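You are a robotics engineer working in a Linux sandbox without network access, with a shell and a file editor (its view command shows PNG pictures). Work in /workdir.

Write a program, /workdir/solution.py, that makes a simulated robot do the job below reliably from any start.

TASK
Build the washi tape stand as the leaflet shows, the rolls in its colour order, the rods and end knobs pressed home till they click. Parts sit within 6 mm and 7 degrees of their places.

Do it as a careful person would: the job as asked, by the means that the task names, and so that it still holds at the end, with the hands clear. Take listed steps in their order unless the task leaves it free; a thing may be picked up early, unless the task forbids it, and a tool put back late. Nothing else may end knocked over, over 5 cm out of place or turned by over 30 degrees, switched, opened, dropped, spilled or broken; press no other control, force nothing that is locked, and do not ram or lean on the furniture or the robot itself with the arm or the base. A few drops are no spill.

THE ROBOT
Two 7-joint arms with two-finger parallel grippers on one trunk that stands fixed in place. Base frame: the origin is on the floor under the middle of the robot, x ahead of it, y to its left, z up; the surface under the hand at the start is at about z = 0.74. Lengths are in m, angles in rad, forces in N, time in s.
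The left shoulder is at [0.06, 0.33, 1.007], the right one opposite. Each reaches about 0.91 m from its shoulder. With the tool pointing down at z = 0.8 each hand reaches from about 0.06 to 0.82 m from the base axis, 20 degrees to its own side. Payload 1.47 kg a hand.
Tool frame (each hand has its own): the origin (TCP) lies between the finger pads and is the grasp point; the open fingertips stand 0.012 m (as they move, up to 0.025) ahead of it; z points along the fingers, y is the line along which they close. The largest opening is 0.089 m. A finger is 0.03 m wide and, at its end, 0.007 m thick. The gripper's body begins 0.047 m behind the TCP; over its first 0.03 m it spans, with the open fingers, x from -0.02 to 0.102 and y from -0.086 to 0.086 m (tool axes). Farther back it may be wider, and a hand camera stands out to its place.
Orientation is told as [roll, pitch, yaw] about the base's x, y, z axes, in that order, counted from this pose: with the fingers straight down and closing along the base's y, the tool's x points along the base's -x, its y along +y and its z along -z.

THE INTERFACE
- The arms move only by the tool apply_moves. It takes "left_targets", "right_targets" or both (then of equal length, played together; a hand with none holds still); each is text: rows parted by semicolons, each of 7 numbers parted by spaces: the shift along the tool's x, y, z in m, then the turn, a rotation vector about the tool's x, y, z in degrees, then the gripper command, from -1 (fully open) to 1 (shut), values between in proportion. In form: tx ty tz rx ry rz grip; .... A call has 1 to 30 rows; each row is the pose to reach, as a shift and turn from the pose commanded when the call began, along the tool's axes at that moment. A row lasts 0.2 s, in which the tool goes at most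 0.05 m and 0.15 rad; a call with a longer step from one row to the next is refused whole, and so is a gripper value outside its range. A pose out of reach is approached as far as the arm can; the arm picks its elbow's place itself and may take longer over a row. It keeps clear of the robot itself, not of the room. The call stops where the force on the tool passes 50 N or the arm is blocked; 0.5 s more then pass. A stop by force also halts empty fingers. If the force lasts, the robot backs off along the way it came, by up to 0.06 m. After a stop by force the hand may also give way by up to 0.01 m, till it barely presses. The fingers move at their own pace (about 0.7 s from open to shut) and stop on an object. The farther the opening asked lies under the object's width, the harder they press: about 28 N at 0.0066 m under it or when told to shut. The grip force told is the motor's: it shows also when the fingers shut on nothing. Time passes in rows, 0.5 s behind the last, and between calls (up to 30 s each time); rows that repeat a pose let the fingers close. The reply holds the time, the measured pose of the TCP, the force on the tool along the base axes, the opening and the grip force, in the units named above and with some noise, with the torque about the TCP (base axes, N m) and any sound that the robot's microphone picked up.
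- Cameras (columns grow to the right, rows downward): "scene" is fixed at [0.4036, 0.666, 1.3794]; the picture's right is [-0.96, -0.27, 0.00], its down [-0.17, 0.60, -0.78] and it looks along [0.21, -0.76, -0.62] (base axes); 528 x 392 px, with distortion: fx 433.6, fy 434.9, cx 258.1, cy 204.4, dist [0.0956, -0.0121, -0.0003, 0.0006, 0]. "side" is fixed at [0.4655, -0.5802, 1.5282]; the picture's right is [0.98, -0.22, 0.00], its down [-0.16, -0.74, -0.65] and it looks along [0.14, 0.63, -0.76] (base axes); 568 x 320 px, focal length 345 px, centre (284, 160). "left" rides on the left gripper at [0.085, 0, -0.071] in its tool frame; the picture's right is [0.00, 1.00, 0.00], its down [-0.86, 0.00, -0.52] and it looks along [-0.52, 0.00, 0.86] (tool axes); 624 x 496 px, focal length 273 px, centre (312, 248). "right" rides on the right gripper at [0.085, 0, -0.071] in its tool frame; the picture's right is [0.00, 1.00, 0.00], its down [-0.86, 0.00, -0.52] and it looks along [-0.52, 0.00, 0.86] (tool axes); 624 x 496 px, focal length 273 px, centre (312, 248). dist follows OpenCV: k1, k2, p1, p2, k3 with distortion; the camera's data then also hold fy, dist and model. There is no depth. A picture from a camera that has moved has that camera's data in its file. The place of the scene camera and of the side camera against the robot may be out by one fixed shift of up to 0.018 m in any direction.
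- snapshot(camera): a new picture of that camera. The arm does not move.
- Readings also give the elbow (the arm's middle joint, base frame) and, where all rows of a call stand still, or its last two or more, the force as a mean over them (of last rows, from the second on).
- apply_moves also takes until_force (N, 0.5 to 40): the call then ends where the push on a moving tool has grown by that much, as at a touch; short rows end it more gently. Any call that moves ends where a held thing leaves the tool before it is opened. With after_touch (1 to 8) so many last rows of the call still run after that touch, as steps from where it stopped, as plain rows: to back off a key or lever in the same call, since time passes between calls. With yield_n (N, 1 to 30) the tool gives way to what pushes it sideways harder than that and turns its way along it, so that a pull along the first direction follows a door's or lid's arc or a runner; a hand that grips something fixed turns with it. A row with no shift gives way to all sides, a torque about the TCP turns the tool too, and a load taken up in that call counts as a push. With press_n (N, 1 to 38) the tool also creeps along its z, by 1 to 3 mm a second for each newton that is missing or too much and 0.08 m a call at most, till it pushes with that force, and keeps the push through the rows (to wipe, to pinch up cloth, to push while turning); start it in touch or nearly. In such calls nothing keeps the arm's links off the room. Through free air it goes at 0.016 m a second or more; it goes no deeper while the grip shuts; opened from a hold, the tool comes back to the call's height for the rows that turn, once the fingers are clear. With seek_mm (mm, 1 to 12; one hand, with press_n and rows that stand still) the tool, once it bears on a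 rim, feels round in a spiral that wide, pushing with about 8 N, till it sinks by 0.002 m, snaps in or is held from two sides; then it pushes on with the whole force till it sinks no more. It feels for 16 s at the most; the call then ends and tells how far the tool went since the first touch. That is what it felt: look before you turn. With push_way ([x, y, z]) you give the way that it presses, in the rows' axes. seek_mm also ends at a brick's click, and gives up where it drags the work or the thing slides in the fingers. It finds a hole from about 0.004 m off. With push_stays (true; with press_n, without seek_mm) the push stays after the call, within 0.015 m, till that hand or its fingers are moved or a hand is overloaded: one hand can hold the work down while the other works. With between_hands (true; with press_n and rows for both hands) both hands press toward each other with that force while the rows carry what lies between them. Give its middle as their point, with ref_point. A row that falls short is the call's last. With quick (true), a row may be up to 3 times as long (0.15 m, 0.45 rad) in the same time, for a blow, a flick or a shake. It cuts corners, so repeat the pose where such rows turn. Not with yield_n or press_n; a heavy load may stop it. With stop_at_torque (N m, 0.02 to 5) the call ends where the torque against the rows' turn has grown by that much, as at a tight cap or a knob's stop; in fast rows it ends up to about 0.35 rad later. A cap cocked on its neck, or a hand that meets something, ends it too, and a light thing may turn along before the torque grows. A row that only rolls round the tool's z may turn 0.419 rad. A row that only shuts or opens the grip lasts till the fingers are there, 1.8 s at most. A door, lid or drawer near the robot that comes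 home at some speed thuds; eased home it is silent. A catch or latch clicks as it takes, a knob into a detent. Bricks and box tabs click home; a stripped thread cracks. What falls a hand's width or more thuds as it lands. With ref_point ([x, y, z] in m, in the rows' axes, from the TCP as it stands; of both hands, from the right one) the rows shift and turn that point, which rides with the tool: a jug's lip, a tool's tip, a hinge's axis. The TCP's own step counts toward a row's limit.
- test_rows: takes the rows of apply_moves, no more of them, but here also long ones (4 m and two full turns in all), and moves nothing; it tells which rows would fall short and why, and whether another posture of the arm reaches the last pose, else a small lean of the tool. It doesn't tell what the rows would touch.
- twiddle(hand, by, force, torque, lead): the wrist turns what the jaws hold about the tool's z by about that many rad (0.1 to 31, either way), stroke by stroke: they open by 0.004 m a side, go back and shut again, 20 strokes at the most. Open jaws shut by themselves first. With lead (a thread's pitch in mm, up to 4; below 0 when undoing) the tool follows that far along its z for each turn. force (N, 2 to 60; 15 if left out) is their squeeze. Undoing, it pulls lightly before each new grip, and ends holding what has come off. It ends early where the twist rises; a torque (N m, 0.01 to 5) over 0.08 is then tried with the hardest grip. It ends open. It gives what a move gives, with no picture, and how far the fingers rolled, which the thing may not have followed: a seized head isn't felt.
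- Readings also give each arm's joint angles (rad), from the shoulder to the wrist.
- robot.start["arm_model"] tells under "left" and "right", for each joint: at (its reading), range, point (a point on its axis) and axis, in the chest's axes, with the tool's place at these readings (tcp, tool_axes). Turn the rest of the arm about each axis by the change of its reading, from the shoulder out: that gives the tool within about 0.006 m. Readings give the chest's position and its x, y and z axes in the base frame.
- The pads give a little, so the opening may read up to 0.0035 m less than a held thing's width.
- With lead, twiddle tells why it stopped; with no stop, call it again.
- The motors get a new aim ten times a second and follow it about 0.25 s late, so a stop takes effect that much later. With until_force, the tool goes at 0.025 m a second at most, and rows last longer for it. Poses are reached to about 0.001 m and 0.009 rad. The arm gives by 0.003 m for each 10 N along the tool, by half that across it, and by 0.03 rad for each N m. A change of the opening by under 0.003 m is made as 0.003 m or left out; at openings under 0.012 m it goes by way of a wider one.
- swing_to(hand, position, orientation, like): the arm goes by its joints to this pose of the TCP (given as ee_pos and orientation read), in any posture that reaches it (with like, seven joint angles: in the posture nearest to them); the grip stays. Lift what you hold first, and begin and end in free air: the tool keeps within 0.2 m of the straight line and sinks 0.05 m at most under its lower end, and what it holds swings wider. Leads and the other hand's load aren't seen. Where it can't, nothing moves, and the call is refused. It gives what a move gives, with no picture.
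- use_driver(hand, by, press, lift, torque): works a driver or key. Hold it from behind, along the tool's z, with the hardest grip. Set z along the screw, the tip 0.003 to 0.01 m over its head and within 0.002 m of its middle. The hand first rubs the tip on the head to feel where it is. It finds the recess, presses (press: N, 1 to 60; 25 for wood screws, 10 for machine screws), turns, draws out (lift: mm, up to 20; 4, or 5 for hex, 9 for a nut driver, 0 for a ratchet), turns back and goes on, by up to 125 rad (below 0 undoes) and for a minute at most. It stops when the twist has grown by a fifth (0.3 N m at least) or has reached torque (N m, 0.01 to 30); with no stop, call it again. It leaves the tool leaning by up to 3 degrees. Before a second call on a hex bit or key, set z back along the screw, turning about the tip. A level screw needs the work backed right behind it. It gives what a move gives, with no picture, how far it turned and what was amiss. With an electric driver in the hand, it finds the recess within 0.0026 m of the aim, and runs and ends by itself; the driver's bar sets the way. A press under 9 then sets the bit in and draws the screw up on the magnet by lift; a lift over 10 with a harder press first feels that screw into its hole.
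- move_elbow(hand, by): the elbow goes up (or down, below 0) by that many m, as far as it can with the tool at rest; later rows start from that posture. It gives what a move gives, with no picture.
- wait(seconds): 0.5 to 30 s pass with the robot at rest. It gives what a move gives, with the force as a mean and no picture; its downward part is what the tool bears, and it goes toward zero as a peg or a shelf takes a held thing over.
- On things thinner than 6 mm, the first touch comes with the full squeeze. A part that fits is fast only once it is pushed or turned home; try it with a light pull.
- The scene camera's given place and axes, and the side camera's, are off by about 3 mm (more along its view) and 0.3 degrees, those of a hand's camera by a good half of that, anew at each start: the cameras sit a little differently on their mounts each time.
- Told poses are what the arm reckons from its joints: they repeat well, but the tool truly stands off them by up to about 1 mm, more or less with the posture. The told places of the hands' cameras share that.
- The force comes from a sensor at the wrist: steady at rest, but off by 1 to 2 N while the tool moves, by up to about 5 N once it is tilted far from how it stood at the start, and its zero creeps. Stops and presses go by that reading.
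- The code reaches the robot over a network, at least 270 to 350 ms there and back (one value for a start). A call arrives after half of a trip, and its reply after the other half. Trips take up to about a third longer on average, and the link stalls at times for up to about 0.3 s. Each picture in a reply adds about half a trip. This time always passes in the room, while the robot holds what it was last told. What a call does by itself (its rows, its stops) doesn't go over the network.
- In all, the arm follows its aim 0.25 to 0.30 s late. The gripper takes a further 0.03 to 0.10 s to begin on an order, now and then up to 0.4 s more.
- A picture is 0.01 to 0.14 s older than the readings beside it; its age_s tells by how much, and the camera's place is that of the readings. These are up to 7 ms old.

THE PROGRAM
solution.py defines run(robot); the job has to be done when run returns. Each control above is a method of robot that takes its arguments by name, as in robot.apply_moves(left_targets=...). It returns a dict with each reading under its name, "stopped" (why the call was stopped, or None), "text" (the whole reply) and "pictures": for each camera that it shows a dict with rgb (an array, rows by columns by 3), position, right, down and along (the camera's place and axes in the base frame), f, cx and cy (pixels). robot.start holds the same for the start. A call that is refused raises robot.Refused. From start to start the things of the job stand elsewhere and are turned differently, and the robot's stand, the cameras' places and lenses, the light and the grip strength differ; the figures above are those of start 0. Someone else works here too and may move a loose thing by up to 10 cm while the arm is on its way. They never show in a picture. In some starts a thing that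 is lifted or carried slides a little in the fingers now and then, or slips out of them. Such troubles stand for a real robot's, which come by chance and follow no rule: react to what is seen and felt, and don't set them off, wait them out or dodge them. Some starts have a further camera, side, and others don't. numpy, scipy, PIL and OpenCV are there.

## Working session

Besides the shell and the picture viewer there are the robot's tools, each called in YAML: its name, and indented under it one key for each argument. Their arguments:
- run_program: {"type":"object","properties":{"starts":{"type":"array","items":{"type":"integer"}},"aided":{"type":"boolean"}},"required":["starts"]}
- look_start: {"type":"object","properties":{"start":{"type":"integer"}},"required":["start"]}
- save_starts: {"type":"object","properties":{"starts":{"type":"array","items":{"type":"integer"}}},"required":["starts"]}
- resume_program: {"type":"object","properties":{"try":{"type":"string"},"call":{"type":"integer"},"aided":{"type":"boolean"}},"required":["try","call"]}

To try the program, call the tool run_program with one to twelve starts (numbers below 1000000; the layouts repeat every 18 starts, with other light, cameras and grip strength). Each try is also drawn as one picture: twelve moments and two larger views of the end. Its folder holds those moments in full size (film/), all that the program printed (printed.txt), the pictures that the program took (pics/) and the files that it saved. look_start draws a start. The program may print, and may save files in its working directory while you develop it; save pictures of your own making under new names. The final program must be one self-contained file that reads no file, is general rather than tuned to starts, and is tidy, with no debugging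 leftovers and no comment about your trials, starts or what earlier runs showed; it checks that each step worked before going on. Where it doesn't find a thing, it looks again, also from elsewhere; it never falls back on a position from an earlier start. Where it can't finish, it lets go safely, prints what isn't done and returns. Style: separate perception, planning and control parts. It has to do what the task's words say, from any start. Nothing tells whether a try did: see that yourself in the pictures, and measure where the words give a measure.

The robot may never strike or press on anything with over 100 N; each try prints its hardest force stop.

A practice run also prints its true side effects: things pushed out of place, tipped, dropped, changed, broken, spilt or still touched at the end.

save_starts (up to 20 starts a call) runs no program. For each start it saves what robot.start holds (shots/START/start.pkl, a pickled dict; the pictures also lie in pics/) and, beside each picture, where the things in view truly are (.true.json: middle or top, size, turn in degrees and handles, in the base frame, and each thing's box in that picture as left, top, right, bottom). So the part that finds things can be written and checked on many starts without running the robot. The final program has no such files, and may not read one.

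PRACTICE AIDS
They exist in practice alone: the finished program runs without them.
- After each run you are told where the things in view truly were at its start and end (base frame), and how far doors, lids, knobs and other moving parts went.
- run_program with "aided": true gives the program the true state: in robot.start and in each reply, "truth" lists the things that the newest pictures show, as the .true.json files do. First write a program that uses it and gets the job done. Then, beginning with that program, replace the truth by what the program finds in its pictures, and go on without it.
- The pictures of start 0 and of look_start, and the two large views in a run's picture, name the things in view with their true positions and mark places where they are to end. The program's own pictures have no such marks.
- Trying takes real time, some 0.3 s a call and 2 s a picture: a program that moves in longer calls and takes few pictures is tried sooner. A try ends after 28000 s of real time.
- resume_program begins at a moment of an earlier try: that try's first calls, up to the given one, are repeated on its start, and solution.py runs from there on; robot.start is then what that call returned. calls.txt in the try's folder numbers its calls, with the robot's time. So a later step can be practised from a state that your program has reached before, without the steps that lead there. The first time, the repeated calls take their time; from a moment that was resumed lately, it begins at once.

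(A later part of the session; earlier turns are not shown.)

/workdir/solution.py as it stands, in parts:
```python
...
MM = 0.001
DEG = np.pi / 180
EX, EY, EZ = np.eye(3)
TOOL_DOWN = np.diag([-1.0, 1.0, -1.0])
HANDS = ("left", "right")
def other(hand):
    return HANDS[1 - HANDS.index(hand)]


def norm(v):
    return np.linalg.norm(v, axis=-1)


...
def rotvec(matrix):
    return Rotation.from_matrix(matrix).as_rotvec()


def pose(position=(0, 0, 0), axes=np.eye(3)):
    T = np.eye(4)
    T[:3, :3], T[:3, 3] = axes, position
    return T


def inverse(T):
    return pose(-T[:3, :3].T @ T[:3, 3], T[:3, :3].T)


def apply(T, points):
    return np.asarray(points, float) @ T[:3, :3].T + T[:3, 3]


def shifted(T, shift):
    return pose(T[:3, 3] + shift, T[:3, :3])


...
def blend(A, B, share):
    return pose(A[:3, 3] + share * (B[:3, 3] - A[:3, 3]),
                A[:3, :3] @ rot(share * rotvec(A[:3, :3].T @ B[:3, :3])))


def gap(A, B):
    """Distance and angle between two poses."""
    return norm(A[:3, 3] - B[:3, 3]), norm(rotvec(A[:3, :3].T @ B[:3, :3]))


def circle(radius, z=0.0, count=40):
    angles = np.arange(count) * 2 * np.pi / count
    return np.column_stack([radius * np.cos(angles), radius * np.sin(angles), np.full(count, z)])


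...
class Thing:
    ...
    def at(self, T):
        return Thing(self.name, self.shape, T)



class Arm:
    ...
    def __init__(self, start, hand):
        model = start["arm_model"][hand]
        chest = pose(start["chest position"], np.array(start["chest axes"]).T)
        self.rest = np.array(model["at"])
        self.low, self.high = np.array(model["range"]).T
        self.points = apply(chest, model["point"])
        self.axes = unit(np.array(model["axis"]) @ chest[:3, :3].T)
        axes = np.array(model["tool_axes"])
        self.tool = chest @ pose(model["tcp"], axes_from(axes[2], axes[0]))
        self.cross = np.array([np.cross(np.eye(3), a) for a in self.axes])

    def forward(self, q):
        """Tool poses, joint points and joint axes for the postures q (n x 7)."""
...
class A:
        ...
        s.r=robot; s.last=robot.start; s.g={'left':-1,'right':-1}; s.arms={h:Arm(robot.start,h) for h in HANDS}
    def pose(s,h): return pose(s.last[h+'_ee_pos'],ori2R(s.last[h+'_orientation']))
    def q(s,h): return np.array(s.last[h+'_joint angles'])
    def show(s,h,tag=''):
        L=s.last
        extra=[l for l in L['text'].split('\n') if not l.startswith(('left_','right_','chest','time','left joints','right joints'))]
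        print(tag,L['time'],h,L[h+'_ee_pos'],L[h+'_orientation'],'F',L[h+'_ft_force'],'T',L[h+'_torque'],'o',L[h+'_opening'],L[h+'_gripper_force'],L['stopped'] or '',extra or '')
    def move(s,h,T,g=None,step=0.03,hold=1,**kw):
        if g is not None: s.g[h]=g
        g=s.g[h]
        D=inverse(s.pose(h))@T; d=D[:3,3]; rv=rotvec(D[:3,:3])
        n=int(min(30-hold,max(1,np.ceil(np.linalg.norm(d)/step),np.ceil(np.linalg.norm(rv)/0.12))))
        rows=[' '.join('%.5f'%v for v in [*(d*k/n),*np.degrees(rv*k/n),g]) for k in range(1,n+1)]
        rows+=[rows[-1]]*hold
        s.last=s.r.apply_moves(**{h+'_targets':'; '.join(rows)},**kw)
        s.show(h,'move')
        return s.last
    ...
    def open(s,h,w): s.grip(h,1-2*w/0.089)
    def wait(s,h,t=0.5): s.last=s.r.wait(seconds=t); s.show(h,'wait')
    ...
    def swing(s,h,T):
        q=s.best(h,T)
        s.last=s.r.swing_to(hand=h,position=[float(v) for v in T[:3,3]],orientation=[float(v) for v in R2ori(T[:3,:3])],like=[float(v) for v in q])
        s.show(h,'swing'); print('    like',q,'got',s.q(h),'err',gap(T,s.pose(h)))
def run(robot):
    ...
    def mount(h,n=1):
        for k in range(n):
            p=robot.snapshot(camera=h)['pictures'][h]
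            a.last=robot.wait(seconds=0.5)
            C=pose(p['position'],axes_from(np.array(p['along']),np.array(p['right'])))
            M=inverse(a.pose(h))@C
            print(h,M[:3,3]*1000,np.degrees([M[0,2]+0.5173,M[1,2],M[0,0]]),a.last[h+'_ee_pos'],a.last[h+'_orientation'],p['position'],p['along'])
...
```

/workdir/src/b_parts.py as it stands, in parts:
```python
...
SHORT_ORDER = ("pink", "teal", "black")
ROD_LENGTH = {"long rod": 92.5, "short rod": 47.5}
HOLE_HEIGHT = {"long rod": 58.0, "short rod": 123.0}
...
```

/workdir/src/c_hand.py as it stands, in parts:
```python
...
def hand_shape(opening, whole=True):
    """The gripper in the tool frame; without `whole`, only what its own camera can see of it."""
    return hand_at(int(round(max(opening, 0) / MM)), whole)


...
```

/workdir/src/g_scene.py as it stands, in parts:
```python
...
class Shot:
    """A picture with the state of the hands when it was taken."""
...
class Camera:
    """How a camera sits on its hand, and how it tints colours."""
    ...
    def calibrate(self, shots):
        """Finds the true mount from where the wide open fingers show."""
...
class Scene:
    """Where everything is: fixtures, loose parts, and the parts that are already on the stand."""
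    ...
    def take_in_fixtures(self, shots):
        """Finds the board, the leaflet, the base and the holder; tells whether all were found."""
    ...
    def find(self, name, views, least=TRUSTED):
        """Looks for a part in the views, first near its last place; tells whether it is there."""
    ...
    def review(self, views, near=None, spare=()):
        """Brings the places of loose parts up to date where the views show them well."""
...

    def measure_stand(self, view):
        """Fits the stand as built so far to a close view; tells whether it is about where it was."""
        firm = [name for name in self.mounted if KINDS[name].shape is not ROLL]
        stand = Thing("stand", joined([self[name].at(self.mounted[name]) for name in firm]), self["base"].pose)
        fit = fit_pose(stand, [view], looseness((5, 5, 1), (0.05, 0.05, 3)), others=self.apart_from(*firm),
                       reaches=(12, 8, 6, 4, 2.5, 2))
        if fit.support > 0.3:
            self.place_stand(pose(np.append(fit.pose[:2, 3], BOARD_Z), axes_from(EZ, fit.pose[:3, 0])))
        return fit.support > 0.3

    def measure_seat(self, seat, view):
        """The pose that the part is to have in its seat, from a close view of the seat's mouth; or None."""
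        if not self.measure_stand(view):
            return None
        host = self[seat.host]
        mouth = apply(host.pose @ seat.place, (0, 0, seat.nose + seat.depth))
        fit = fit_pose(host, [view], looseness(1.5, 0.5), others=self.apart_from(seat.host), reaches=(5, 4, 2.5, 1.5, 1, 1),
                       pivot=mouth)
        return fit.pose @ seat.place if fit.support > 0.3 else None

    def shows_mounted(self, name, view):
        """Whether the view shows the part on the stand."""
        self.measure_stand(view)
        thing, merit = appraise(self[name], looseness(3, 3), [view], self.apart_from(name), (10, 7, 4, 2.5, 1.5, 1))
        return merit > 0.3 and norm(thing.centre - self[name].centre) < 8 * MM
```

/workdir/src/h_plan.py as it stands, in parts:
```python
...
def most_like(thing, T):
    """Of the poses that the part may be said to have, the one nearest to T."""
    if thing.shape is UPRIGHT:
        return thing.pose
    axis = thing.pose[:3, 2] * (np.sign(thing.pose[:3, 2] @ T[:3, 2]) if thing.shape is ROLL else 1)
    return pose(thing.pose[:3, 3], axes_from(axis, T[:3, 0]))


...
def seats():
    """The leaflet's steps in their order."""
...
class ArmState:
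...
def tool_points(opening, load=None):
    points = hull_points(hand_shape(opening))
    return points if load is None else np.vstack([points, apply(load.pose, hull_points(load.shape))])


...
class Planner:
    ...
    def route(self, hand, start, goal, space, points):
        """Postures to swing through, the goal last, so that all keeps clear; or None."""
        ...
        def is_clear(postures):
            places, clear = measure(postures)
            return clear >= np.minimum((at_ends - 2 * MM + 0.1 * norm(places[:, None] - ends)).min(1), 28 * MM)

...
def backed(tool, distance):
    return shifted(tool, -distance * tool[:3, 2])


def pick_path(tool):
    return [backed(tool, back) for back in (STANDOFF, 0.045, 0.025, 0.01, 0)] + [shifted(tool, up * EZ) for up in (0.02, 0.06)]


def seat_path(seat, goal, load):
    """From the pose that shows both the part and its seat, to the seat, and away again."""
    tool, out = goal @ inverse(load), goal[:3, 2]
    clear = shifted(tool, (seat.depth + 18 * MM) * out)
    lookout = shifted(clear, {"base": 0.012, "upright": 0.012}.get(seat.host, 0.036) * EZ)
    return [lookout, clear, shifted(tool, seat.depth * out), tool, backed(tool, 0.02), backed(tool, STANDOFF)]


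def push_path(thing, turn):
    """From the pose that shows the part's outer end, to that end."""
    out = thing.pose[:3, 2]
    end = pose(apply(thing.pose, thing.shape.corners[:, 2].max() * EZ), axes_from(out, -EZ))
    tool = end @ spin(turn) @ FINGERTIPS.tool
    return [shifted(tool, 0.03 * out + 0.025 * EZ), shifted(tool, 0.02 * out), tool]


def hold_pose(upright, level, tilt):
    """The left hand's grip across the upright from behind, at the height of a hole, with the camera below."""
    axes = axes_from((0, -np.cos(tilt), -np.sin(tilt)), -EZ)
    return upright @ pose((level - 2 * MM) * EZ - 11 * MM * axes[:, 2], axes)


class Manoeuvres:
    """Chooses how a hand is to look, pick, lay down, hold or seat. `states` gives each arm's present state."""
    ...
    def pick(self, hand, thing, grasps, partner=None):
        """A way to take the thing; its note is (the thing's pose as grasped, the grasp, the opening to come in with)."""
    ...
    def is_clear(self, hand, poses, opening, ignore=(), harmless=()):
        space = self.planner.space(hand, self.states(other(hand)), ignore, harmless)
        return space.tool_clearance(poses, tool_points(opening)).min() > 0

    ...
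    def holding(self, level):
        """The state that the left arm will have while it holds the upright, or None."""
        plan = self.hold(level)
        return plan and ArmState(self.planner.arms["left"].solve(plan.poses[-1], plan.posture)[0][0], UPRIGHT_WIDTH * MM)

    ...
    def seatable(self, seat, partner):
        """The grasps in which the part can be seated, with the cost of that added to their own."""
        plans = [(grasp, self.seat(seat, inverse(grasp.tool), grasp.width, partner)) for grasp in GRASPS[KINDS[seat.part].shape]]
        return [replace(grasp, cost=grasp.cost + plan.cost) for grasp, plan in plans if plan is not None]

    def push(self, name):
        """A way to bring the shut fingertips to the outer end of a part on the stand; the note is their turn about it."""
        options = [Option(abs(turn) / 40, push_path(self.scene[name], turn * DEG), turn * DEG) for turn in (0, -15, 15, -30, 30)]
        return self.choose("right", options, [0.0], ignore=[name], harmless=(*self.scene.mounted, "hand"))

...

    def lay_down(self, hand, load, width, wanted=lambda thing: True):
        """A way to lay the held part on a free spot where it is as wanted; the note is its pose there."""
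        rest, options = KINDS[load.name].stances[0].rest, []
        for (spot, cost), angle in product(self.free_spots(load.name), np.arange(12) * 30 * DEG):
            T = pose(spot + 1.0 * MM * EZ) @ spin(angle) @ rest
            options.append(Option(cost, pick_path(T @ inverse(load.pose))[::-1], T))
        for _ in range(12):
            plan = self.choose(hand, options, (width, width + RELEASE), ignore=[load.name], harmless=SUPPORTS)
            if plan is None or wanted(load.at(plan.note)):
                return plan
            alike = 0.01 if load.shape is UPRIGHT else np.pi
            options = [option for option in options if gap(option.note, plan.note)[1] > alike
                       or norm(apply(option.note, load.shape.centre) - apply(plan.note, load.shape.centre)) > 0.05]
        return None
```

```bash
cd /workdir; cat > src/i_control.py <<'EOF'
# ======================================================================================
# Control: the hands
# ======================================================================================

class Setback(Exception):
    """Something did not work out; the step may be tried again."""


class Dropped(Setback):
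    def __init__(self, name, place):
        super().__init__(f"the {name} slipped out of the fingers")
        self.name, self.place = name, place


class Hands:
    """The two arms as the readings tell them, what they hold, and their plain moves."""

    def __init__(self, robot):
        self.robot, self.reading, self.clicks = robot, robot.start, 0
        self.grips = dict.fromkeys(HANDS, -1.0)
        self.loads, self.widths = dict.fromkeys(HANDS), dict.fromkeys(HANDS)

    def tool(self, hand):
        axes = Rotation.from_euler("xyz", self.reading[hand + "_orientation"]).as_matrix() @ TOOL_DOWN
        return pose(self.reading[hand + "_ee_pos"], axes)

    def place(self, hand):
        return np.array(self.reading[hand + "_ee_pos"])

    def opening(self, hand):
        return self.reading[hand + "_opening"]

    def force(self, hand):
        return np.array(self.reading[hand + "_ft_force"])

    def state(self, hand):
        return ArmState(np.array(self.reading[hand + "_joint angles"]), self.opening(hand), self.loads[hand])

    def call(self, control, **arguments):
        """Works one of the robot's controls; tells whether the call ran to its end."""
        try:
            self.reading = getattr(self.robot, control)(**arguments)
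        except self.robot.Refused as refusal:
            raise Setback(f"{control} was refused: {refusal}") from None
        self.clicks += "snap" in str(self.reading.get("heard"))
        for hand, load in self.loads.items():
            if load is not None and self.opening(hand) < self.widths[hand] - 6 * MM:
                self.loads[hand] = None
                raise Dropped(load.name, apply(self.tool(hand), load.centre))
        return not self.reading["stopped"]

    def play(self, steps, **options):
        """Plays, for each hand named, rows of poses that are told from its present aim."""
        def row(T, grip):
            return " ".join(f"{value:.5f}" for value in (*T[:3, 3], *rotvec(T[:3, :3]) / DEG, grip))

        targets = {hand + "_targets": "; ".join(row(T, self.grips[hand]) for T in rows) for hand, rows in steps.items()}
        return self.call("apply_moves", **targets, **options)

    def nudge(self, shifts):
        """Shifts the aims of hands, in base axes."""
        return self.play({hand: [pose(shift @ self.tool(hand)[:3, :3])] * 2 for hand, shift in shifts.items()})

    def move(self, hand, targets, step=0.02, touch=None):
        """Goes in straight lines through the targets, or till it meets `touch` newtons; tells whether it got there."""
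        path, guard = [self.tool(hand)], {"until_force": touch} if touch else {}
        for target in targets:
            distance, angle = gap(path[-1], target)
            count = int(max(distance / step, angle / 0.1)) + 1
            path += [blend(path[-1], target, k / count) for k in range(1, count + 1)]
        return all(self.play({hand: [inverse(path[first]) @ T for T in path[first + 1:first + 30]]}, **guard)
                   for first in range(0, len(path) - 1, 29))

    def reach(self, hand, *targets, touch=None):
        """Goes through free air; it is a setback if the hand does not get there."""
        if not self.move(hand, targets, touch=touch) or gap(self.tool(hand), targets[-1])[0] > 6 * MM:
            raise Setback(f"the {hand} hand was held up on its way")

    def settle(self, hand, target, point=(0, 0, 0)):
        """Corrects what is left between the tool and its target, as it shows at a point of the tool frame."""
        for _ in range(3):
            if norm(apply(target, point) - apply(self.tool(hand), point)) < 0.4 * MM:
                return
            self.play({hand: [inverse(self.tool(hand)) @ target] * 2})

    def swing(self, hand, tool, posture):
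        with warnings.catch_warnings():
            warnings.simplefilter("ignore")
            orientation = Rotation.from_matrix(tool[:3, :3] @ TOOL_DOWN).as_euler("xyz")
        if not self.call("swing_to", hand=hand, position=tool[:3, 3].tolist(), orientation=orientation.tolist(),
                         like=posture.tolist()):
            raise Setback(f"the {hand} arm was stopped: {self.reading['stopped']}")

    def open_to(self, hand, opening):
        """Sets the fingers, and lets go of what they hold."""
        self.loads[hand], self.grips[hand] = None, float(np.clip(1 - 2 * opening / WIDEST, -1, 1))
        self.play({hand: [pose()]})

    def shut_on(self, hand, width):
        """Tells whether the fingers came to rest on something of that width."""
        self.open_to(hand, 0.0)
        self.widths[hand] = width
        return abs(self.opening(hand) - width) < 4 * MM

    def shot(self, hand):
        self.call("wait", seconds=0.5)
        screens = [Thing("hand", hand_shape(self.opening(each), whole=each != hand), self.tool(each)) for each in HANDS]
        screens += [load.at(self.tool(each) @ load.pose) for each, load in self.loads.items() if load is not None]
        return Shot(hand, self.robot.snapshot(camera=hand)["pictures"][hand], self.tool(hand), screens)


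# ======================================================================================
# Control: skills
# ======================================================================================

PRESS_FORCE = 33.0
SEARCH = [np.zeros(3)] * 2 + [*circle(1.2 * MM, count=4), *circle(2.2 * MM, count=6)]


class Skills:
    """Looking, taking, laying down, holding the upright, and setting parts in. Each checks its own outcome."""

    def __init__(self, hands, scene, planner):
        self.hands, self.scene, self.planner = hands, scene, planner
        self.manoeuvres = Manoeuvres(planner, hands.state)
        self.held_level = None

    def look(self, hand):
        return self.scene.view(self.hands.shot(hand))

    def travel(self, hand, plan):
        """Swings the arm to where the plan begins."""
        if plan is None:
            raise Setback(f"the {hand} hand has no room")
        state = self.hands.state(hand)
        space = self.planner.space(hand, self.hands.state(other(hand)))
        way = self.planner.route(hand, state.posture, plan.posture, space, tool_points(state.opening, state.load))
        if way is None:
            raise Setback(f"the {hand} arm has no clear way")
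        for posture in way:
            self.hands.swing(hand, self.planner.arms[hand].forward(posture)[0][0], posture)

    def rest(self, hand):
        if hand == "left":
            self.let_go()
        if abs(self.hands.place(hand)[1]) < 0.55 or self.hands.place(hand)[2] < 1.05:
            self.travel(hand, self.manoeuvres.rest(hand))

    def look_at(self, hand, point, bearing=0.0):
        """A view of the point from above, or None if the arm has no room for it."""
        plan = self.manoeuvres.look(hand, point, bearing)
        if plan is None:
            return None
        self.travel(hand, plan)
        return self.look(hand)

    def release(self, hand):
        """Opens the fingers a little and draws them back."""
        self.hands.open_to(hand, self.hands.opening(hand) + RELEASE)
        self.hands.move(hand, [backed(self.hands.tool(hand), STANDOFF)], step=0.012)

    def take(self, hand, name, plan):
        """Picks a part up as planned, after a last look. Tells False if that look calls for another plan."""
        planned, grasp, opening = plan.note
        self.hands.open_to(hand, opening)
        self.travel(hand, plan)
        view = self.look(hand)
        if not self.scene.find(name, [view]):
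            del self.scene.things[name]
            return False
        self.scene.review([view], near=self.scene[name].centre, spare=[name])
        tool = most_like(self.scene[name], planned) @ grasp.tool
        path = pick_path(tool)
        distance, angle = gap(path[0], plan.poses[0])
        if distance > 0.015 or angle > 12 * DEG or not self.manoeuvres.is_clear(hand, path, opening, [name]):
            return False
        self.hands.reach(hand, path[1])
        self.hands.settle(hand, path[1])
        if not self.hands.move(hand, [tool], step=5 * MM, touch=6):
            if gap(self.hands.tool(hand), tool)[0] > 3.5 * MM:
                self.hands.move(hand, [path[0]])
                raise Setback("the fingers met something on their way down")
            self.hands.nudge({hand: 1.2 * MM * EZ})
        if not self.hands.shut_on(hand, grasp.width):
            self.hands.open_to(hand, opening)
            self.hands.move(hand, [path[0]])
            raise Setback("the fingers did not close on it")
        self.hands.loads[hand] = self.scene.things.pop(name).at(inverse(grasp.tool))
        self.hands.move(hand, path[-2:], step=0.012)
        return True

    def see_load(self, hand):
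        """Finds how the part sits in the fingers; gives the view."""
        view = self.look(hand)
        load = measure_load(self.hands.loads[hand], self.hands.tool(hand), view)
        if load is not None:
            self.hands.loads[hand] = load
        return view

    def lay_down(self, hand, wanted=lambda thing: True):
        """Lays the held part on a free spot of the board."""
        self.see_load(hand)
        load = self.hands.loads[hand]
        plan = self.manoeuvres.lay_down(hand, load, self.hands.widths[hand], wanted)
        self.travel(hand, plan)
        self.hands.reach(hand, plan.poses[1])
        self.hands.move(hand, [shifted(plan.poses[2], -1.5 * MM * EZ)], step=3 * MM, touch=4)
        self.scene.put(load.at(plan.note))
        self.release(hand)

    def hold(self, level):
        """Steadies the upright with the left hand at the given height."""
        if self.held_level == level:
            return
        self.let_go()
        self.hands.open_to("left", HOLD_OPENING)
        plan = self.manoeuvres.hold(level)
        self.travel("left", plan)
        if not self.scene.measure_stand(self.look("left")):
            raise Setback("the stand is not where it was")
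        tool = hold_pose(self.scene["upright"].pose, level, plan.note)
        self.hands.reach("left", backed(tool, 0.04))
        self.held_level = 0.0
        self.hands.reach("left", tool, touch=6)
        self.hands.settle("left", tool)
        if not self.hands.shut_on("left", UPRIGHT_WIDTH * MM):
            raise Setback("the left hand did not close on the upright")
        self.held_level = level

    def let_go(self):
        if self.held_level is not None:
            self.held_level = None
            self.hands.open_to("left", HOLD_OPENING)
            self.hands.move("left", [backed(self.hands.tool("left"), STANDOFF)], step=0.012)

    def line_up(self, seat):
        """Brings the held part before its seat, with both in sight; gives the pose that the part is to reach."""
        for _ in range(3):
            goal = self.scene.measure_seat(seat, self.see_load("right"))
            if goal is None:
                raise Setback("the seat does not show")
            load = self.hands.loads["right"]
            if seat.host != "base":
                goal = most_like(load.at(goal), self.hands.tool("right") @ load.pose)
            lookout = seat_path(seat, goal, load.pose)[0]
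            distance, angle = gap(self.hands.tool("right"), lookout)
            if distance < 8 * MM and angle < 7 * DEG:
                return goal
            if distance > 0.02 or angle > 10 * DEG:
                self.travel("right", self.manoeuvres.seat(seat, load.pose, self.hands.widths["right"], self.hands.state("left")))
            else:
                self.hands.reach("right", lookout)
        raise Setback("the part does not line up with its seat")

    def advance(self, goal, target, touch):
        """Moves the right hand on to the target till it meets resistance; tells how far its load is short of the goal."""
        anchor = self.hands.place("left")
        self.hands.move("right", [target], step=2 * MM, touch=touch)
        nose = (self.hands.tool("right") @ self.hands.loads["right"].pose)[:3, 3]
        return (nose - goal[:3, 3] - (self.hands.place("left") - anchor)) @ goal[:3, 2]

    def enter(self, seat):
        """Feels the held part into its seat as far as it goes lightly; gives the way in."""
        for offset in SEARCH:
            goal = self.line_up(seat)
            goal, load = goal @ pose(offset), self.hands.loads["right"]
            lookout, clear, mouth, home = seat_path(seat, goal, load.pose)[:4]
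            out, rolling = goal[:3, 2], load.shape is ROLL
            before = shifted(mouth, 4 * MM * out)
            self.hands.reach("right", clear, before)
            self.hands.settle("right", before, apply(load.pose, seat.nose * EZ))
            short = self.advance(goal, shifted(home, (0 if rolling else -3 * MM) * out), 7 if rolling else 9)
            if short < (seat.depth / 2 if seat.snaps else 4 * MM):
                return -out
            self.hands.move("right", [clear, lookout], step=0.01)
        raise Setback("it does not go in")

    def press(self, way, travel):
        """Presses with the right hand against the left, which keeps the stand in its place; tells whether it clicked."""
        hands, clicks = self.hands, self.hands.clicks
        start, zero = {hand: hands.place(hand) for hand in HANDS}, hands.force("right")
        asked = dict.fromkeys(HANDS, np.zeros(3))
        for _ in range(28):
            gone = {hand: (hands.place(hand) - start[hand]) @ way for hand in HANDS}
            if hands.clicks > clicks or (zero - hands.force("right")) @ way > PRESS_FORCE or gone["right"] - gone["left"] > travel:
                break
            shifts = {"right": 2 * MM * way, "left": -np.clip(gone["left"] + 1.5 * MM, 0, 3 * MM) * way}
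            asked = {hand: asked[hand] + shifts[hand] for hand in HANDS}
            if not hands.nudge(shifts):
                asked = {hand: hands.place(hand) - start[hand] for hand in HANDS}
                break
        slack = {hand: hands.place(hand) - start[hand] - asked[hand] for hand in HANDS}
        for _ in range(3):
            hands.nudge({hand: slack[hand] / 3 for hand in HANDS})
        return hands.clicks > clicks

    def push_home(self, seat):
        """Presses a part that sticks in its seat with the shut fingertips; tells whether it clicked."""
        self.hands.open_to("right", 0.0)
        plan = self.manoeuvres.push(seat.part)
        self.travel("right", plan)
        goal = self.scene.measure_seat(seat, self.look("right"))
        if goal is None:
            raise Setback("the seat does not show")
        lookout, clear, end = push_path(self.scene[seat.part].at(goal), plan.note)
        self.hands.reach("right", clear)
        self.hands.settle("right", clear)
        self.hands.move("right", [shifted(end, -4 * MM * goal[:3, 2])], step=2 * MM, touch=5)
        clicked = self.press(-goal[:3, 2], seat.depth + 2 * MM)
        self.hands.move("right", [clear, lookout], step=0.01)
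        return clicked


EOF
cat > src/j_job.py <<'EOF'
# ======================================================================================
# The job
# ======================================================================================

ATTEMPTS = 8
OVERVIEW_HEIGHT = 1.13


class GiveUp(Exception):
    """The job cannot be finished."""


class Job:
    def __init__(self, robot):
        self.hands = Hands(robot)
        cameras = {hand: Camera(robot.start["pictures"][hand], self.hands.tool(hand)) for hand in HANDS}
        self.scene = Scene(cameras)
        self.skills = Skills(self.hands, self.scene, Planner(robot.start, self.scene))
        self.manoeuvres = self.skills.manoeuvres
        self.steps = seats()

    def overview(self):
        """Looks down from high above, from further places if need be, till the fixtures are found; gives the views."""
        shots = []
        for places in (((0.32, 0.2, -0.15), (0.55, 0.2, -0.15)), ((0.43, 0.4, -0.35),), ((0.65, 0.3, -0.1),)):
            for x, *ys in places:
                for hand, y in zip(HANDS, ys):
                    self.hands.move(hand, [pose((x, y, OVERVIEW_HEIGHT), TOOL_DOWN)], step=0.035)
                shots += [self.hands.shot(hand) for hand in HANDS]
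            for hand, camera in self.scene.cameras.items():
                camera.calibrate([shot for shot in shots if shot.hand == hand])
            if self.scene.take_in_fixtures(shots):
                return [self.scene.view(shot) for shot in shots]
        raise GiveUp("the board, the base, the holder and the leaflet were not all found")

    def sweep(self, bearing=0.0):
        """Closer views of the whole board, each hand taking its own side."""
        views = []
        for hand, sides in (("left", (0.08, 0.27)), ("right", (-0.31, -0.1))):
            self.skills.rest(other(hand))
            views += [self.skills.look_at(hand, self.scene["board"].centre + side * EY, bearing) for side in sides]
        return [view for view in views if view is not None]

    def survey(self):
        views = self.overview() + self.sweep()
        for name in ("leaflet", "base", "holder", *LOOSE_PARTS):
            self.scene.find(name, views)

    def search(self, name, around=None):
        """Looks for a part: round the place where it was lost, then all over the board from one side after another."""
        if around is not None:
            for bearing in (0, 90 * DEG):
                view = self.skills.look_at("right", np.append(around[:2], BOARD_Z), bearing)
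                if view is not None and self.scene.find(name, [view], TRUSTED + 0.1):
                    return
        for bearing in (0, 70 * DEG, -70 * DEG):
            views = self.sweep(bearing)
            self.scene.review(views, spare=[name])
            if self.scene.find(name, views):
                return
        raise GiveUp(f"the {name} was not found")

    def partner(self, level):
        """The left arm as it will be while a part is set in."""
        if level is None or level == self.skills.held_level:
            return self.hands.state("left") if level else self.manoeuvres.parked("left")
        return self.manoeuvres.holding(level) or self.manoeuvres.parked("left")

    def fetch(self, seat, level):
        """Gets the part into the right hand, in a grasp in which it can be seated."""
        name = seat.part
        grasps = self.manoeuvres.seatable(seat, self.partner(level))
        if not grasps:
            raise Setback("its seat is out of reach")
        for _ in range(6):
            if name not in self.scene.things:
                self.search(name)
            plan = self.manoeuvres.pick("right", self.scene[name], grasps)
            if plan is None or plan.cost > 6:
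                alone = self.manoeuvres.pick("right", self.scene[name], grasps, self.manoeuvres.parked("left"))
                if alone is not None and (plan is None or alone.cost < plan.cost - 1.5):
                    self.skills.rest("left")
                    plan = self.manoeuvres.pick("right", self.scene[name], grasps)
            if plan is None:
                self.relay(name, grasps)
            elif self.skills.take("right", name, plan):
                return
        raise Setback("it could not be taken")

    def relay(self, name, grasps):
        """Moves a part, in any grasp and with either hand, to where the right hand can take it in one of the grasps."""
        thing, parked = self.scene[name], self.manoeuvres.parked
        anyhow = GRASPS[thing.shape] + SPARE_GRASPS[thing.shape]
        plans = {hand: self.manoeuvres.pick(hand, thing, anyhow, parked(other(hand))) for hand in HANDS}
        if not any(plans.values()):
            raise Setback("there is no room for the fingers round it")
        hand = min(filter(plans.get, HANDS), key=lambda hand: plans[hand].cost)
        self.skills.let_go()
        self.skills.rest(other(hand))
        if self.skills.take(hand, name, plans[hand]):
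            self.skills.lay_down(hand, lambda laid: self.manoeuvres.pick("right", laid, grasps, parked("left")) is not None)
            self.skills.rest("left")

    def mount(self, seat):
        """One step of the leaflet."""
        level = seat.level or (None if seat.host == "base" else self.skills.held_level or HOLE_HEIGHT["short rod"] * MM)
        if self.hands.loads["right"] is None:
            self.fetch(seat, level)
        load, width = self.hands.loads["right"], self.hands.widths["right"]
        self.skills.travel("right", self.manoeuvres.seat(seat, load.pose, width, self.partner(level)))
        if level is not None:
            self.skills.hold(level)
        clicks = self.hands.clicks
        way = self.skills.enter(seat)
        if seat.snaps and self.hands.clicks == clicks:
            self.skills.press(way, seat.depth / 2 + 3 * MM)
        self.scene.mount(seat)
        self.skills.release("right")
        for _ in range(2):
            if seat.snaps and self.hands.clicks == clicks:
                self.skills.push_home(seat)
        if seat.snaps and self.hands.clicks == clicks:
            raise GiveUp(f"the {seat.part} did not click")
        if not seat.snaps and not self.scene.shows_mounted(seat.part, self.skills.look("right")):
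            del self.scene.mounted[seat.part], self.scene.things[seat.part]
            raise Setback("it does not show on the stand")

    def build(self):
        self.survey()
        while self.steps:
            seat, lost = self.steps[0], None
            for _ in range(ATTEMPTS):
                try:
                    if lost is not None:
                        lost, dropped = None, lost
                        self.search(dropped.name, dropped.place)
                    self.mount(seat)
                    break
                except Setback as setback:
                    print(f"{seat.part}: {setback}")
                    lost = setback if isinstance(setback, Dropped) else None
            else:
                raise GiveUp(f"the {seat.part} could not be put in its place")
            self.steps.pop(0)

    def leave(self):
        """Lays down what is still held, lets go of the stand and takes both hands away."""
        for hand in reversed(HANDS):
            try:
                if self.hands.loads[hand] is not None:
                    self.skills.lay_down(hand)
                if "board" in self.scene.things:
                    self.skills.rest(hand)
            except Setback as setback:
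                print(f"While leaving: {setback}")


def run(robot):
    job = Job(robot)
    try:
        job.build()
    except (GiveUp, Setback) as reason:
        print(f"Stopped: {reason}. Not done: {', '.join(seat.part for seat in job.steps)}.")
    else:
        print("The stand is built.")
    job.leave()
EOF
cat > devtail.py <<'EOF'


# ---- DEV ----
import pickle as _pk, time as _tm, traceback as _tb, base64 as _b64, zlib as _zl
np.set_printoptions(precision=4, suppress=True, linewidth=200)
_LOG = []; _SHOTS = []; _JOB = [None]; _N = [0]; _STATES = {}
def _log(*a): _LOG.append(' '.join(str(x) for x in a))
def _f(v, k=1000, n=1): return '[' + ' '.join(('%.' + str(n) + 'f') % (x * k) for x in np.ravel(v)) + ']'
def _dump(job):
    h = job.hands
    return dict(things={n: t.pose for n, t in job.scene.things.items()}, mounted=dict(job.scene.mounted), cams={k: (c.mount, c.cast) for k, c in job.scene.cameras.items()},
                grips=dict(h.grips), widths=dict(h.widths), loads={k: l and (l.name, l.pose) for k, l in h.loads.items()}, held=job.skills.held_level, left=len(job.steps),
                reading={k: v for k, v in h.reading.items() if k not in ('pictures', 'text', 'truth')})
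_call = Hands.call
def _wcall(self, control, **kw):
    before = self.reading
    try:
        return _call(self, control, **kw)
    finally:
        r = self.reading
        if r is not before:
            _N[0] += 1
            hs = [kw['hand']] if 'hand' in kw else [h for h in HANDS if h + '_targets' in kw]
            if hs or r.get('heard'):
                _log('   %d %.0fs' % (_N[0], r['time']), control[:5], *['%s%s o%.1f F%s' % (h[0].upper(), _f(r[h + '_ee_pos']), r[h + '_opening'] * 1000, _f(r[h + '_ft_force'], 1)) for h in hs],
                     ('q' + _f(r[hs[0] + '_joint angles'], 1, 2) + ' dq%.2f' % np.abs(np.array(r[hs[0] + '_joint angles']) - kw['like']).max()) if control == 'swing_to' else '', r['stopped'] or '', r.get('heard') or '')
Hands.call = _wcall
_shot = Hands.shot
def _wshot(self, hand):
    s = _shot(self, hand); _N[0] += 1
    _SHOTS.append(dict(hand=hand, call=_N[0], tool=s.tool, state=_dump(_JOB[0]), truth=s.picture.get('truth'), pic={**s.picture, 'rgb': cv2.imencode('.png', np.asarray(s.picture['rgb']))[1].tobytes()}))
    _log('   shot', len(_SHOTS) - 1, hand); return s
Hands.shot = _wshot
def _wrap(cls, name, show=lambda a, r: '', enter=True):
    fn = getattr(cls, name)
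    def w(self, *a, **k):
        tag = [x.part if isinstance(x, Seat) else x for x in a if isinstance(x, (str, Seat, float))]
        if enter: _log(name, *tag)
        t = _tm.process_time(); r = fn(self, *a, **k); s = show((self, *a), r)
        if s: _log('  ->', name, *tag, s, 'cpu%.1f' % (_tm.process_time() - t))
        return r
    setattr(cls, name, w)
for _n in ('fetch', 'relay', 'search', 'sweep', 'leave'): _wrap(Job, _n)
for _n in ('lay_down', 'hold', 'enter', 'release', 'push_home'): _wrap(Skills, _n)
_wrap(Skills, 'take', lambda a, r: '%s cost %.1f open %.0f' % (r, a[3].cost, a[3].note[2] * 1000))
_wrap(Skills, 'press', lambda a, r: str(r))
_wrap(Skills, 'advance', lambda a, r: 'short %.1f' % (r * 1000), False)
_wrap(Scene, 'shows_mounted', lambda a, r: str(r), False)
_wrap(Planner, 'route', lambda a, r: 'none' if r is None else (len(r) > 2) * ('%d pieces' % len(r)), False)
_fit = fit_pose; _FITS = []
def fit_pose(thing, views, slack, *a, **k):
    r = _fit(thing, views, slack, *a, **k); _FITS.append((thing, r)); del _FITS[:-40]; return r
def _fits(n):
    return ' | '.join('%s d%s t%s s%.2f n%d' % (t.name, _f(apply(r.pose, t.shape.centre) - t.centre), _f(rotvec(r.pose[:3, :3] @ t.pose[:3, :3].T), 1 / DEG), r.support, r.count) for t, r in _FITS[-n:])
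_wrap(Scene, 'measure_stand', lambda a, r: _fits(1), False)
_wrap(Scene, 'measure_seat', lambda a, r: _fits(1), False)
_ml = measure_load
def measure_load(load, tool, view):
    _FITS.clear(); r = _ml(load, tool, view)
    _log('  -> load', load.name, 'tries', len(_FITS), 'best %.2f' % max(f.support for _, f in _FITS), None if r is None else 'd%s t%s' % (_f(r.centre - load.centre), _f(rotvec(r.pose[:3, :3] @ load.pose[:3, :3].T), 1 / DEG))); return r
_find = Scene.find; _loc = locate; _M = [0]
def locate(*a, **k):
    r = _loc(*a, **k); _M.append(r[1]); return r
def _wfind(self, name, views, *a):
    old = self.things.get(name); _M.clear(); r = _find(self, name, views, *a)
    if not a or r: _log('  -> find', name, r, _f(_M, 1, 2), (_f(self[name].centre) + ('' if old is None else ' moved' + _f(self[name].centre - old.centre))) if r else '')
    return r
Scene.find = _wfind
_mount = Job.mount
def _wmount(self, seat):
    _log('== MOUNT', seat.part, 'after call', _N[0]); _STATES[_N[0]] = _dump(self)
    try: return _mount(self, seat)
    except Exception as e: _log('!! ', repr(e)); raise
Job.mount = _wmount
_init = Job.__init__
def _winit(self, robot):
    if RESUME:
        st = _pk.loads(_zl.decompress(_b64.b64decode(RESUME)))
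        robot.start.setdefault('arm_model', st['start']['arm_model']); robot.start['pictures'] = st['start']['pictures']
        start = robot.start
        class R:
            Refused = robot.Refused
            def __getattr__(s, n): return getattr(robot, n)
        r = R(); r.start = {**start, **st['start']}; _init(self, r); self.hands.reading = robot.wait(seconds=0.5); _N[0] = st['call'] + 1
        for n, T in st['things'].items(): self.scene.put(Thing(n, KINDS[n].shape, T))
        self.scene.mounted = st['mounted']
        for k, c in self.scene.cameras.items(): c.mount, c.cast = st['cams'][k]
        self.hands.grips, self.hands.widths = st['grips'], st['widths']
        self.hands.loads = {k: l and Thing(l[0], KINDS[l[0]].shape, l[1]) for k, l in st['loads'].items()}
        self.skills.held_level = st['held']; self.steps = self.steps[-st['left']:][:STEPS]; self.survey = lambda: None
        _STATES['start'] = st['start']
    else:
        _init(self, robot); self.steps = self.steps[:STEPS]
        _STATES['start'] = {**{k: v for k, v in robot.start.items() if k not in ('truth', 'text')}, 'pictures': {h: {k: v for k, v in robot.start['pictures'][h].items() if k != 'rgb'} for h in HANDS}}
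    _JOB[0] = self
Job.__init__ = _winit
_run = run
def run(robot):
    try: _run(robot)
    except Exception: _log(_tb.format_exc()); print(_tb.format_exc()[-600:])
    finally:
        open('log.txt', 'w').write('\n'.join(_LOG) + '\n'); _pk.dump(dict(shots=_SHOTS, states=_STATES), open('log.pkl', 'wb'))
        print('calls', _N[0], 'shots', len(_SHOTS), 'time', _JOB[0].hands.reading['time'], 'cpu %.0f' % _tm.process_time())
EOF
cat > build.py <<'EOF'
"""build.py [final] | [steps=N] [resume=RUN:CALL]"""
import glob,sys,pickle,base64,zlib
src=''.join(open(f).read() for f in sorted(glob.glob('/workdir/src/*.py')))
args=dict(a.split('=') for a in sys.argv[1:] if '=' in a)
if 'final' not in sys.argv:
    res=''
    if 'resume' in args:
        run,call=args['resume'].split(':'); L=pickle.load(open(glob.glob(f'/workdir/runs/{run}*/log.pkl')[0],'rb'))
        st=dict(L['states'][int(call)],start=L['states']['start'],call=int(call)); res=base64.b64encode(zlib.compress(pickle.dumps(st))).decode()
    src+=open('/workdir/devtail.py').read()+f'RESUME={res!r}\nSTEPS={args.get("steps",99)}\n'
    if 'extra' in args: src+=open(args['extra']).read()
compile(src,'solution.py','exec'); open('/workdir/solution.py','w').write(src)
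EOF
python3 build.py steps=4; wc -l solution.py
```

```text
2041 solution.py
```

run_program:
  starts: [7]

```text
start 7: the program ran to its end; ended at 560 s after 407 calls; force stops 0; side effects: none; picture: runs/021_start7/film.png
truly, at the start (base frame, m): upright middle [0.405, 0.001, 0.757], turned -90.0 degrees; washi roll middle [0.53, -0.367, 0.747], turned 66.0 degrees; washi roll middle [0.479, 0.116, 0.756], turned 1.0 degrees; washi roll middle [0.533, -0.269, 0.756], turned 50.0 degrees; washi roll middle [0.58, -0.135, 0.756], turned 90.0 degrees; washi roll middle [0.399, -0.124, 0.756], turned -3.0 degrees; washi roll middle [0.504, 0.189, 0.756], turned 165.0 degrees; washi roll middle [0.644, -0.256, 0.755], turned -46.0 degrees; washi roll middle [0.421, -0.342, 0.753], turned 116.0 degrees; washi roll middle [0.327, -0.11, 0.753], turned -161.0 degrees; long rod middle [0.58, 0.25, 0.809], turned 90.0 degrees; end knob middle [0.418, 0.225, 0.757], turned -133.0 degrees; short rod middle [0.342, 0.168, 0.761], turned -47.0 degrees; end knob middle [0.404, 0.134, 0.757], turned -105.0 degrees; stand base middle [0.55, 0.0, 0.764], turned -90.0 degrees; project board middle [0.49, 0.0, 0.752], turned -90.0 degrees
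truly, at the end (base frame, m): upright middle [0.401, -0.003, 0.757], turned -61.0 degrees; washi roll middle [0.53, -0.367, 0.747], turned 66.0 degrees; washi roll middle [0.479, 0.116, 0.756], turned 1.0 degrees; washi roll middle [0.533, -0.269, 0.756], turned 50.0 degrees; washi roll middle [0.58, -0.135, 0.756], turned 90.0 degrees; washi roll middle [0.399, -0.124, 0.756], turned -3.0 degrees; washi roll middle [0.504, 0.189, 0.756], turned 165.0 degrees; washi roll middle [0.645, -0.255, 0.755], turned -46.0 degrees; washi roll middle [0.421, -0.343, 0.753], turned 116.0 degrees; washi roll middle [0.327, -0.11, 0.753], turned -161.0 degrees; long rod middle [0.58, 0.25, 0.809], turned 90.0 degrees; end knob middle [0.418, 0.225, 0.757], turned -133.0 degrees; short rod middle [0.343, 0.166, 0.761], turned -50.0 degrees; end knob middle [0.404, 0.134, 0.757], turned -105.0 degrees; dabber middle [0.595, -0.555, 0.774], turned 90.0 degrees
upright: it does not go in
upright: it does not go in
upright: it does not go in
upright: it does not go in
upright: the right hand has no room
upright: the right hand has no room
upright: the right hand has no room
upright: the right hand has no room
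Stopped: the upright could not be put in its place. Not done: upright, long rod, short rod, red.
calls 407 shots 58 time 559.5 cpu 21
```

```bash
cd /workdir; ls runs/021_start7; head -n 90 runs/021_start7/log.txt | cut -c1-200
```

```text
calls.txt
film
film.png
log.pkl
log.txt
pics
printed.txt
solution.py
   1 2s apply L[320.2 200.5 1129.7] o88.9 F[-0.1 0.4 0.6]   
   2 4s apply R[320.1 -150.7 1130.1] o88.9 F[-0.3 -0.2 -0.5]   
   shot 0 left
   shot 1 right
   7 10s apply L[550.0 199.6 1130.5] o88.9 F[-0.1 0.5 0.1]   
   8 13s apply R[549.2 -151.3 1130.8] o88.9 F[-0.1 -0.4 -0.3]   
   shot 2 left
   shot 3 right
sweep
   13 21s swing R[480.0 -438.6 1092.3] o88.9 F[-0.8 0.2 -0.4] q[0.21 -0.09 -0.54 1.76 0.15 1.55 -2.67] dq0.00  
   14 24s swing R[300.3 -559.5 1079.5] o88.9 F[-0.1 -0.1 -0.2] q[-0.72 -0.49 -0.03 2.18 -0.01 1.46 -2.32] dq0.06  
   15 26s swing L[449.2 80.6 939.5] o88.9 F[-0.1 0.2 0.1] q[0.25 0.12 0.29 1.97 0.05 1.20 -2.62] dq0.00  
   shot 4 left
   18 30s swing L[415.5 304.5 926.1] o88.9 F[0.1 0.3 -0.3] q[-0.31 -0.47 0.08 2.73 0.91 0.88 -2.51] dq0.02  
   shot 5 left
   21 34s swing L[299.3 560.0 1079.9] o88.9 F[0.0 0.3 -0.2] q[-0.66 -0.50 -0.08 2.19 -0.04 1.45 -2.29] dq0.06  
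   22 36s swing R[417.7 -345.5 923.8] o88.9 F[-0.6 -0.3 0.5] q[-0.32 -0.40 -0.04 2.67 0.82 0.92 -2.57] dq0.04  
   shot 6 right
   25 41s swing R[450.1 -102.4 937.6] o88.9 F[-0.6 -0.4 -0.4] q[0.32 0.08 0.18 2.02 0.07 1.19 -2.67] dq0.17  
   shot 7 right
  -> find leaflet True [0.66] [761.5 74.4 872.0] moved[-3.9 -0.2 -0.0]
  -> find base True [0.69] [550.7 -0.0 764.5] moved[-0.8 0.1 -0.0]
  -> find holder True [0.63] [579.9 219.9 756.7] moved[-1.2 0.3 -0.0]
  -> find upright True [0.61] [405.0 3.2 757.0]
  -> find red True [0.78] [529.9 -366.3 747.5]
  -> find orange True [0.65] [479.4 116.2 756.5]
  -> find yellow True [0.76] [532.8 -268.5 756.5]
  -> find green True [0.71] [579.8 -134.7 756.5]
  -> find blue True [0.77] [399.1 -123.8 756.5]
  -> find purple True [0.65] [504.3 189.0 756.5]
  -> find pink True [0.69] [643.3 -255.1 755.8]
  -> find teal True [0.76] [420.9 -341.9 753.4]
  -> find black True [0.77] [327.2 -110.0 752.9]
  -> find long rod True [0.71] [579.6 250.9 809.3]
  -> find short rod True [0.73] [342.2 167.9 761.0]
  -> find first knob True [0.74] [419.1 224.5 757.0]
  -> find second knob True [0.59] [404.4 133.6 757.0]
== MOUNT upright after call 27
fetch upright
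take right upright
   28 52s apply R[450.6 -101.5 937.4] o64.0 F[-0.3 -0.3 -0.6]   
  -> route right 4 pieces cpu0.0
   29 54s swing R[445.8 -63.5 913.1] o64.0 F[-0.4 -0.4 -0.4] q[0.45 0.22 0.15 1.90 -0.01 1.24 -1.35] dq0.09  
   30 57s swing R[436.1 -27.6 885.5] o64.0 F[-0.1 -0.1 -0.6] q[0.71 0.35 -0.01 1.79 -0.06 1.29 -0.05] dq0.04  
   31 59s swing R[422.6 9.0 859.4] o64.0 F[0.8 -0.4 -0.4] q[0.95 0.49 -0.15 1.67 -0.11 1.34 1.25] dq0.01  
   32 62s swing R[405.3 44.6 838.4] o64.0 F[0.8 -0.3 -0.5] q[1.16 0.63 -0.26 1.57 -0.16 1.39 2.55] dq0.01  
   shot 8 right
  -> find upright True [0.89] [405.0 3.0 757.0] moved[0.0 -0.1 -0.0]
   35 66s apply R[405.2 32.2 817.1] o64.0 F[0.7 -0.5 -0.6]   
   36 68s apply R[404.0 9.7 777.4] o64.0 F[0.9 -0.3 -0.3]   
   37 70s apply R[404.1 10.0 778.1] o50.0 F[0.6 -0.7 -0.6]   
   38 72s apply R[405.3 9.3 837.9] o50.0 F[0.8 -0.5 -1.5]   
  -> take right upright True cost 3.5 open 64 cpu1.1
   39 75s swing R[502.7 -9.5 926.2] o50.0 F[-0.8 -0.1 -1.2] q[0.66 0.37 -0.21 1.70 0.46 1.23 1.79] dq0.03  
   40 77s swing R[550.6 27.0 893.6] o50.0 F[-1.8 0.3 -1.1] q[0.38 0.43 -0.01 1.95 1.43 0.96 0.90] dq0.03  
enter upright
   shot 9 right
  -> load upright tries 1 best 0.69 d[0.3 0.2 -0.4] t[-0.4 1.1 0.2]
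  -> measure_stand stand d[-0.7 0.8 -0.4] t[-0.0 -0.0 0.2] s0.97 n278 cpu0.0
  -> measure_seat upright base d[-0.0 0.0 -0.4] t[-0.1 -0.0 -0.0] s0.97 n279 cpu0.0
   43 80s apply R[549.8 28.3 866.5] o50.0 F[-1.9 0.0 -1.0]   
   44 82s apply R[550.4 28.3 864.1] o50.0 F[-2.0 0.0 0.2]  stopped in row 6 (right hand): the force on the tool changed by as much as was asked; the commanded pose now lies on the row's line, as far a
  -> advance short 23.6 cpu0.0
   45 84s apply R[549.0 28.1 892.5] o50.0 F[-2.1 0.5 -1.2]   
   shot 10 right
  -> load upright tries 1 best 0.68 d[0.0 0.0 -0.1] t[-0.2 0.1 -0.1]
  -> measure_stand stand d[0.1 -0.3 -0.4] t[-0.0 -0.0 -0.1] s0.96 n281 cpu0.0
  -> measure_seat upright base d[0.0 0.0 -0.3] t[-0.1 0.0 -0.0] s0.97 n281 cpu0.0
   48 87s apply R[550.6 27.7 866.7] o50.0 F[-1.7 0.2 -0.8]   
   49 88s apply R[549.4 28.4 866.6] o50.0 F[-1.7 0.1 -1.0]   
   50 89s apply R[550.6 28.0 866.5] o50.0 F[-1.9 0.1 -1.2]   
   51 90s apply R[549.2 28.1 866.3] o50.0 F[-1.8 0.3 -1.0]   
   52 92s apply R[550.2 28.2 864.3] o50.0 F[-1.8 0.1 0.3]  stopped in row 6 (right hand): the force on the tool changed by as much as was asked; the commanded pose now lies on the row's line, as far a
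  -> advance short 23.8 cpu0.0
   53 94s apply R[548.5 27.8 892.0] o50.0 F[-2.3 0.3 -1.0]   
   shot 11 right
  -> load upright tries 1 best 0.69 d[0.1 0.0 -0.0] t[-0.2 0.0 -0.1]
  -> measure_stand stand d[-0.1 0.2 -0.5] t[-0.0 0.0 0.0] s0.96 n281 cpu0.0
  -> measure_seat upright base d[0.0 0.0 -0.5] t[-0.1 -0.0 -0.0] s0.97 n283 cpu0.0
   56 97s apply R[551.9 28.9 866.8] o50.0 F[-1.9 0.4 -0.9]   
   57 98s apply R[551.3 28.3 866.3] o50.0 F[-1.9 0.4 -0.9]   
   58 100s apply R[551.5 28.2 864.4] o50.0 F[-1.8 0.2 0.1]  stopped in row 6 (right hand): the force on the tool changed by as much as was asked; the commanded pose now lies on the row's line, as far 
  -> advance short 24.0 cpu0.0
   59 102s apply R[550.8 28.9 892.3] o50.0 F[-2.2 0.2 -1.2]   
   shot 12 right
  -> load upright tries 1 best 0.70 d[-0.0 0.0 -0.0] t[-0.2 0.0 -0.1]
  -> measure_stand stand d[0.1 0.4 -0.6] t[-0.0 -0.0 -0.0] s0.97 n281 cpu0.0
  -> measure_seat upright base d[0.0 0.0 -0.5] t[-0.1 0.0 -0.0] s0.97 n282 cpu0.0
   62 105s apply R[549.6 30.1 866.6] o50.0 F[-1.7 0.4 -1.1]   
   63 106s apply R[550.7 29.6 866.8] o50.0 F[-2.0 0.3 -1.2]   
```

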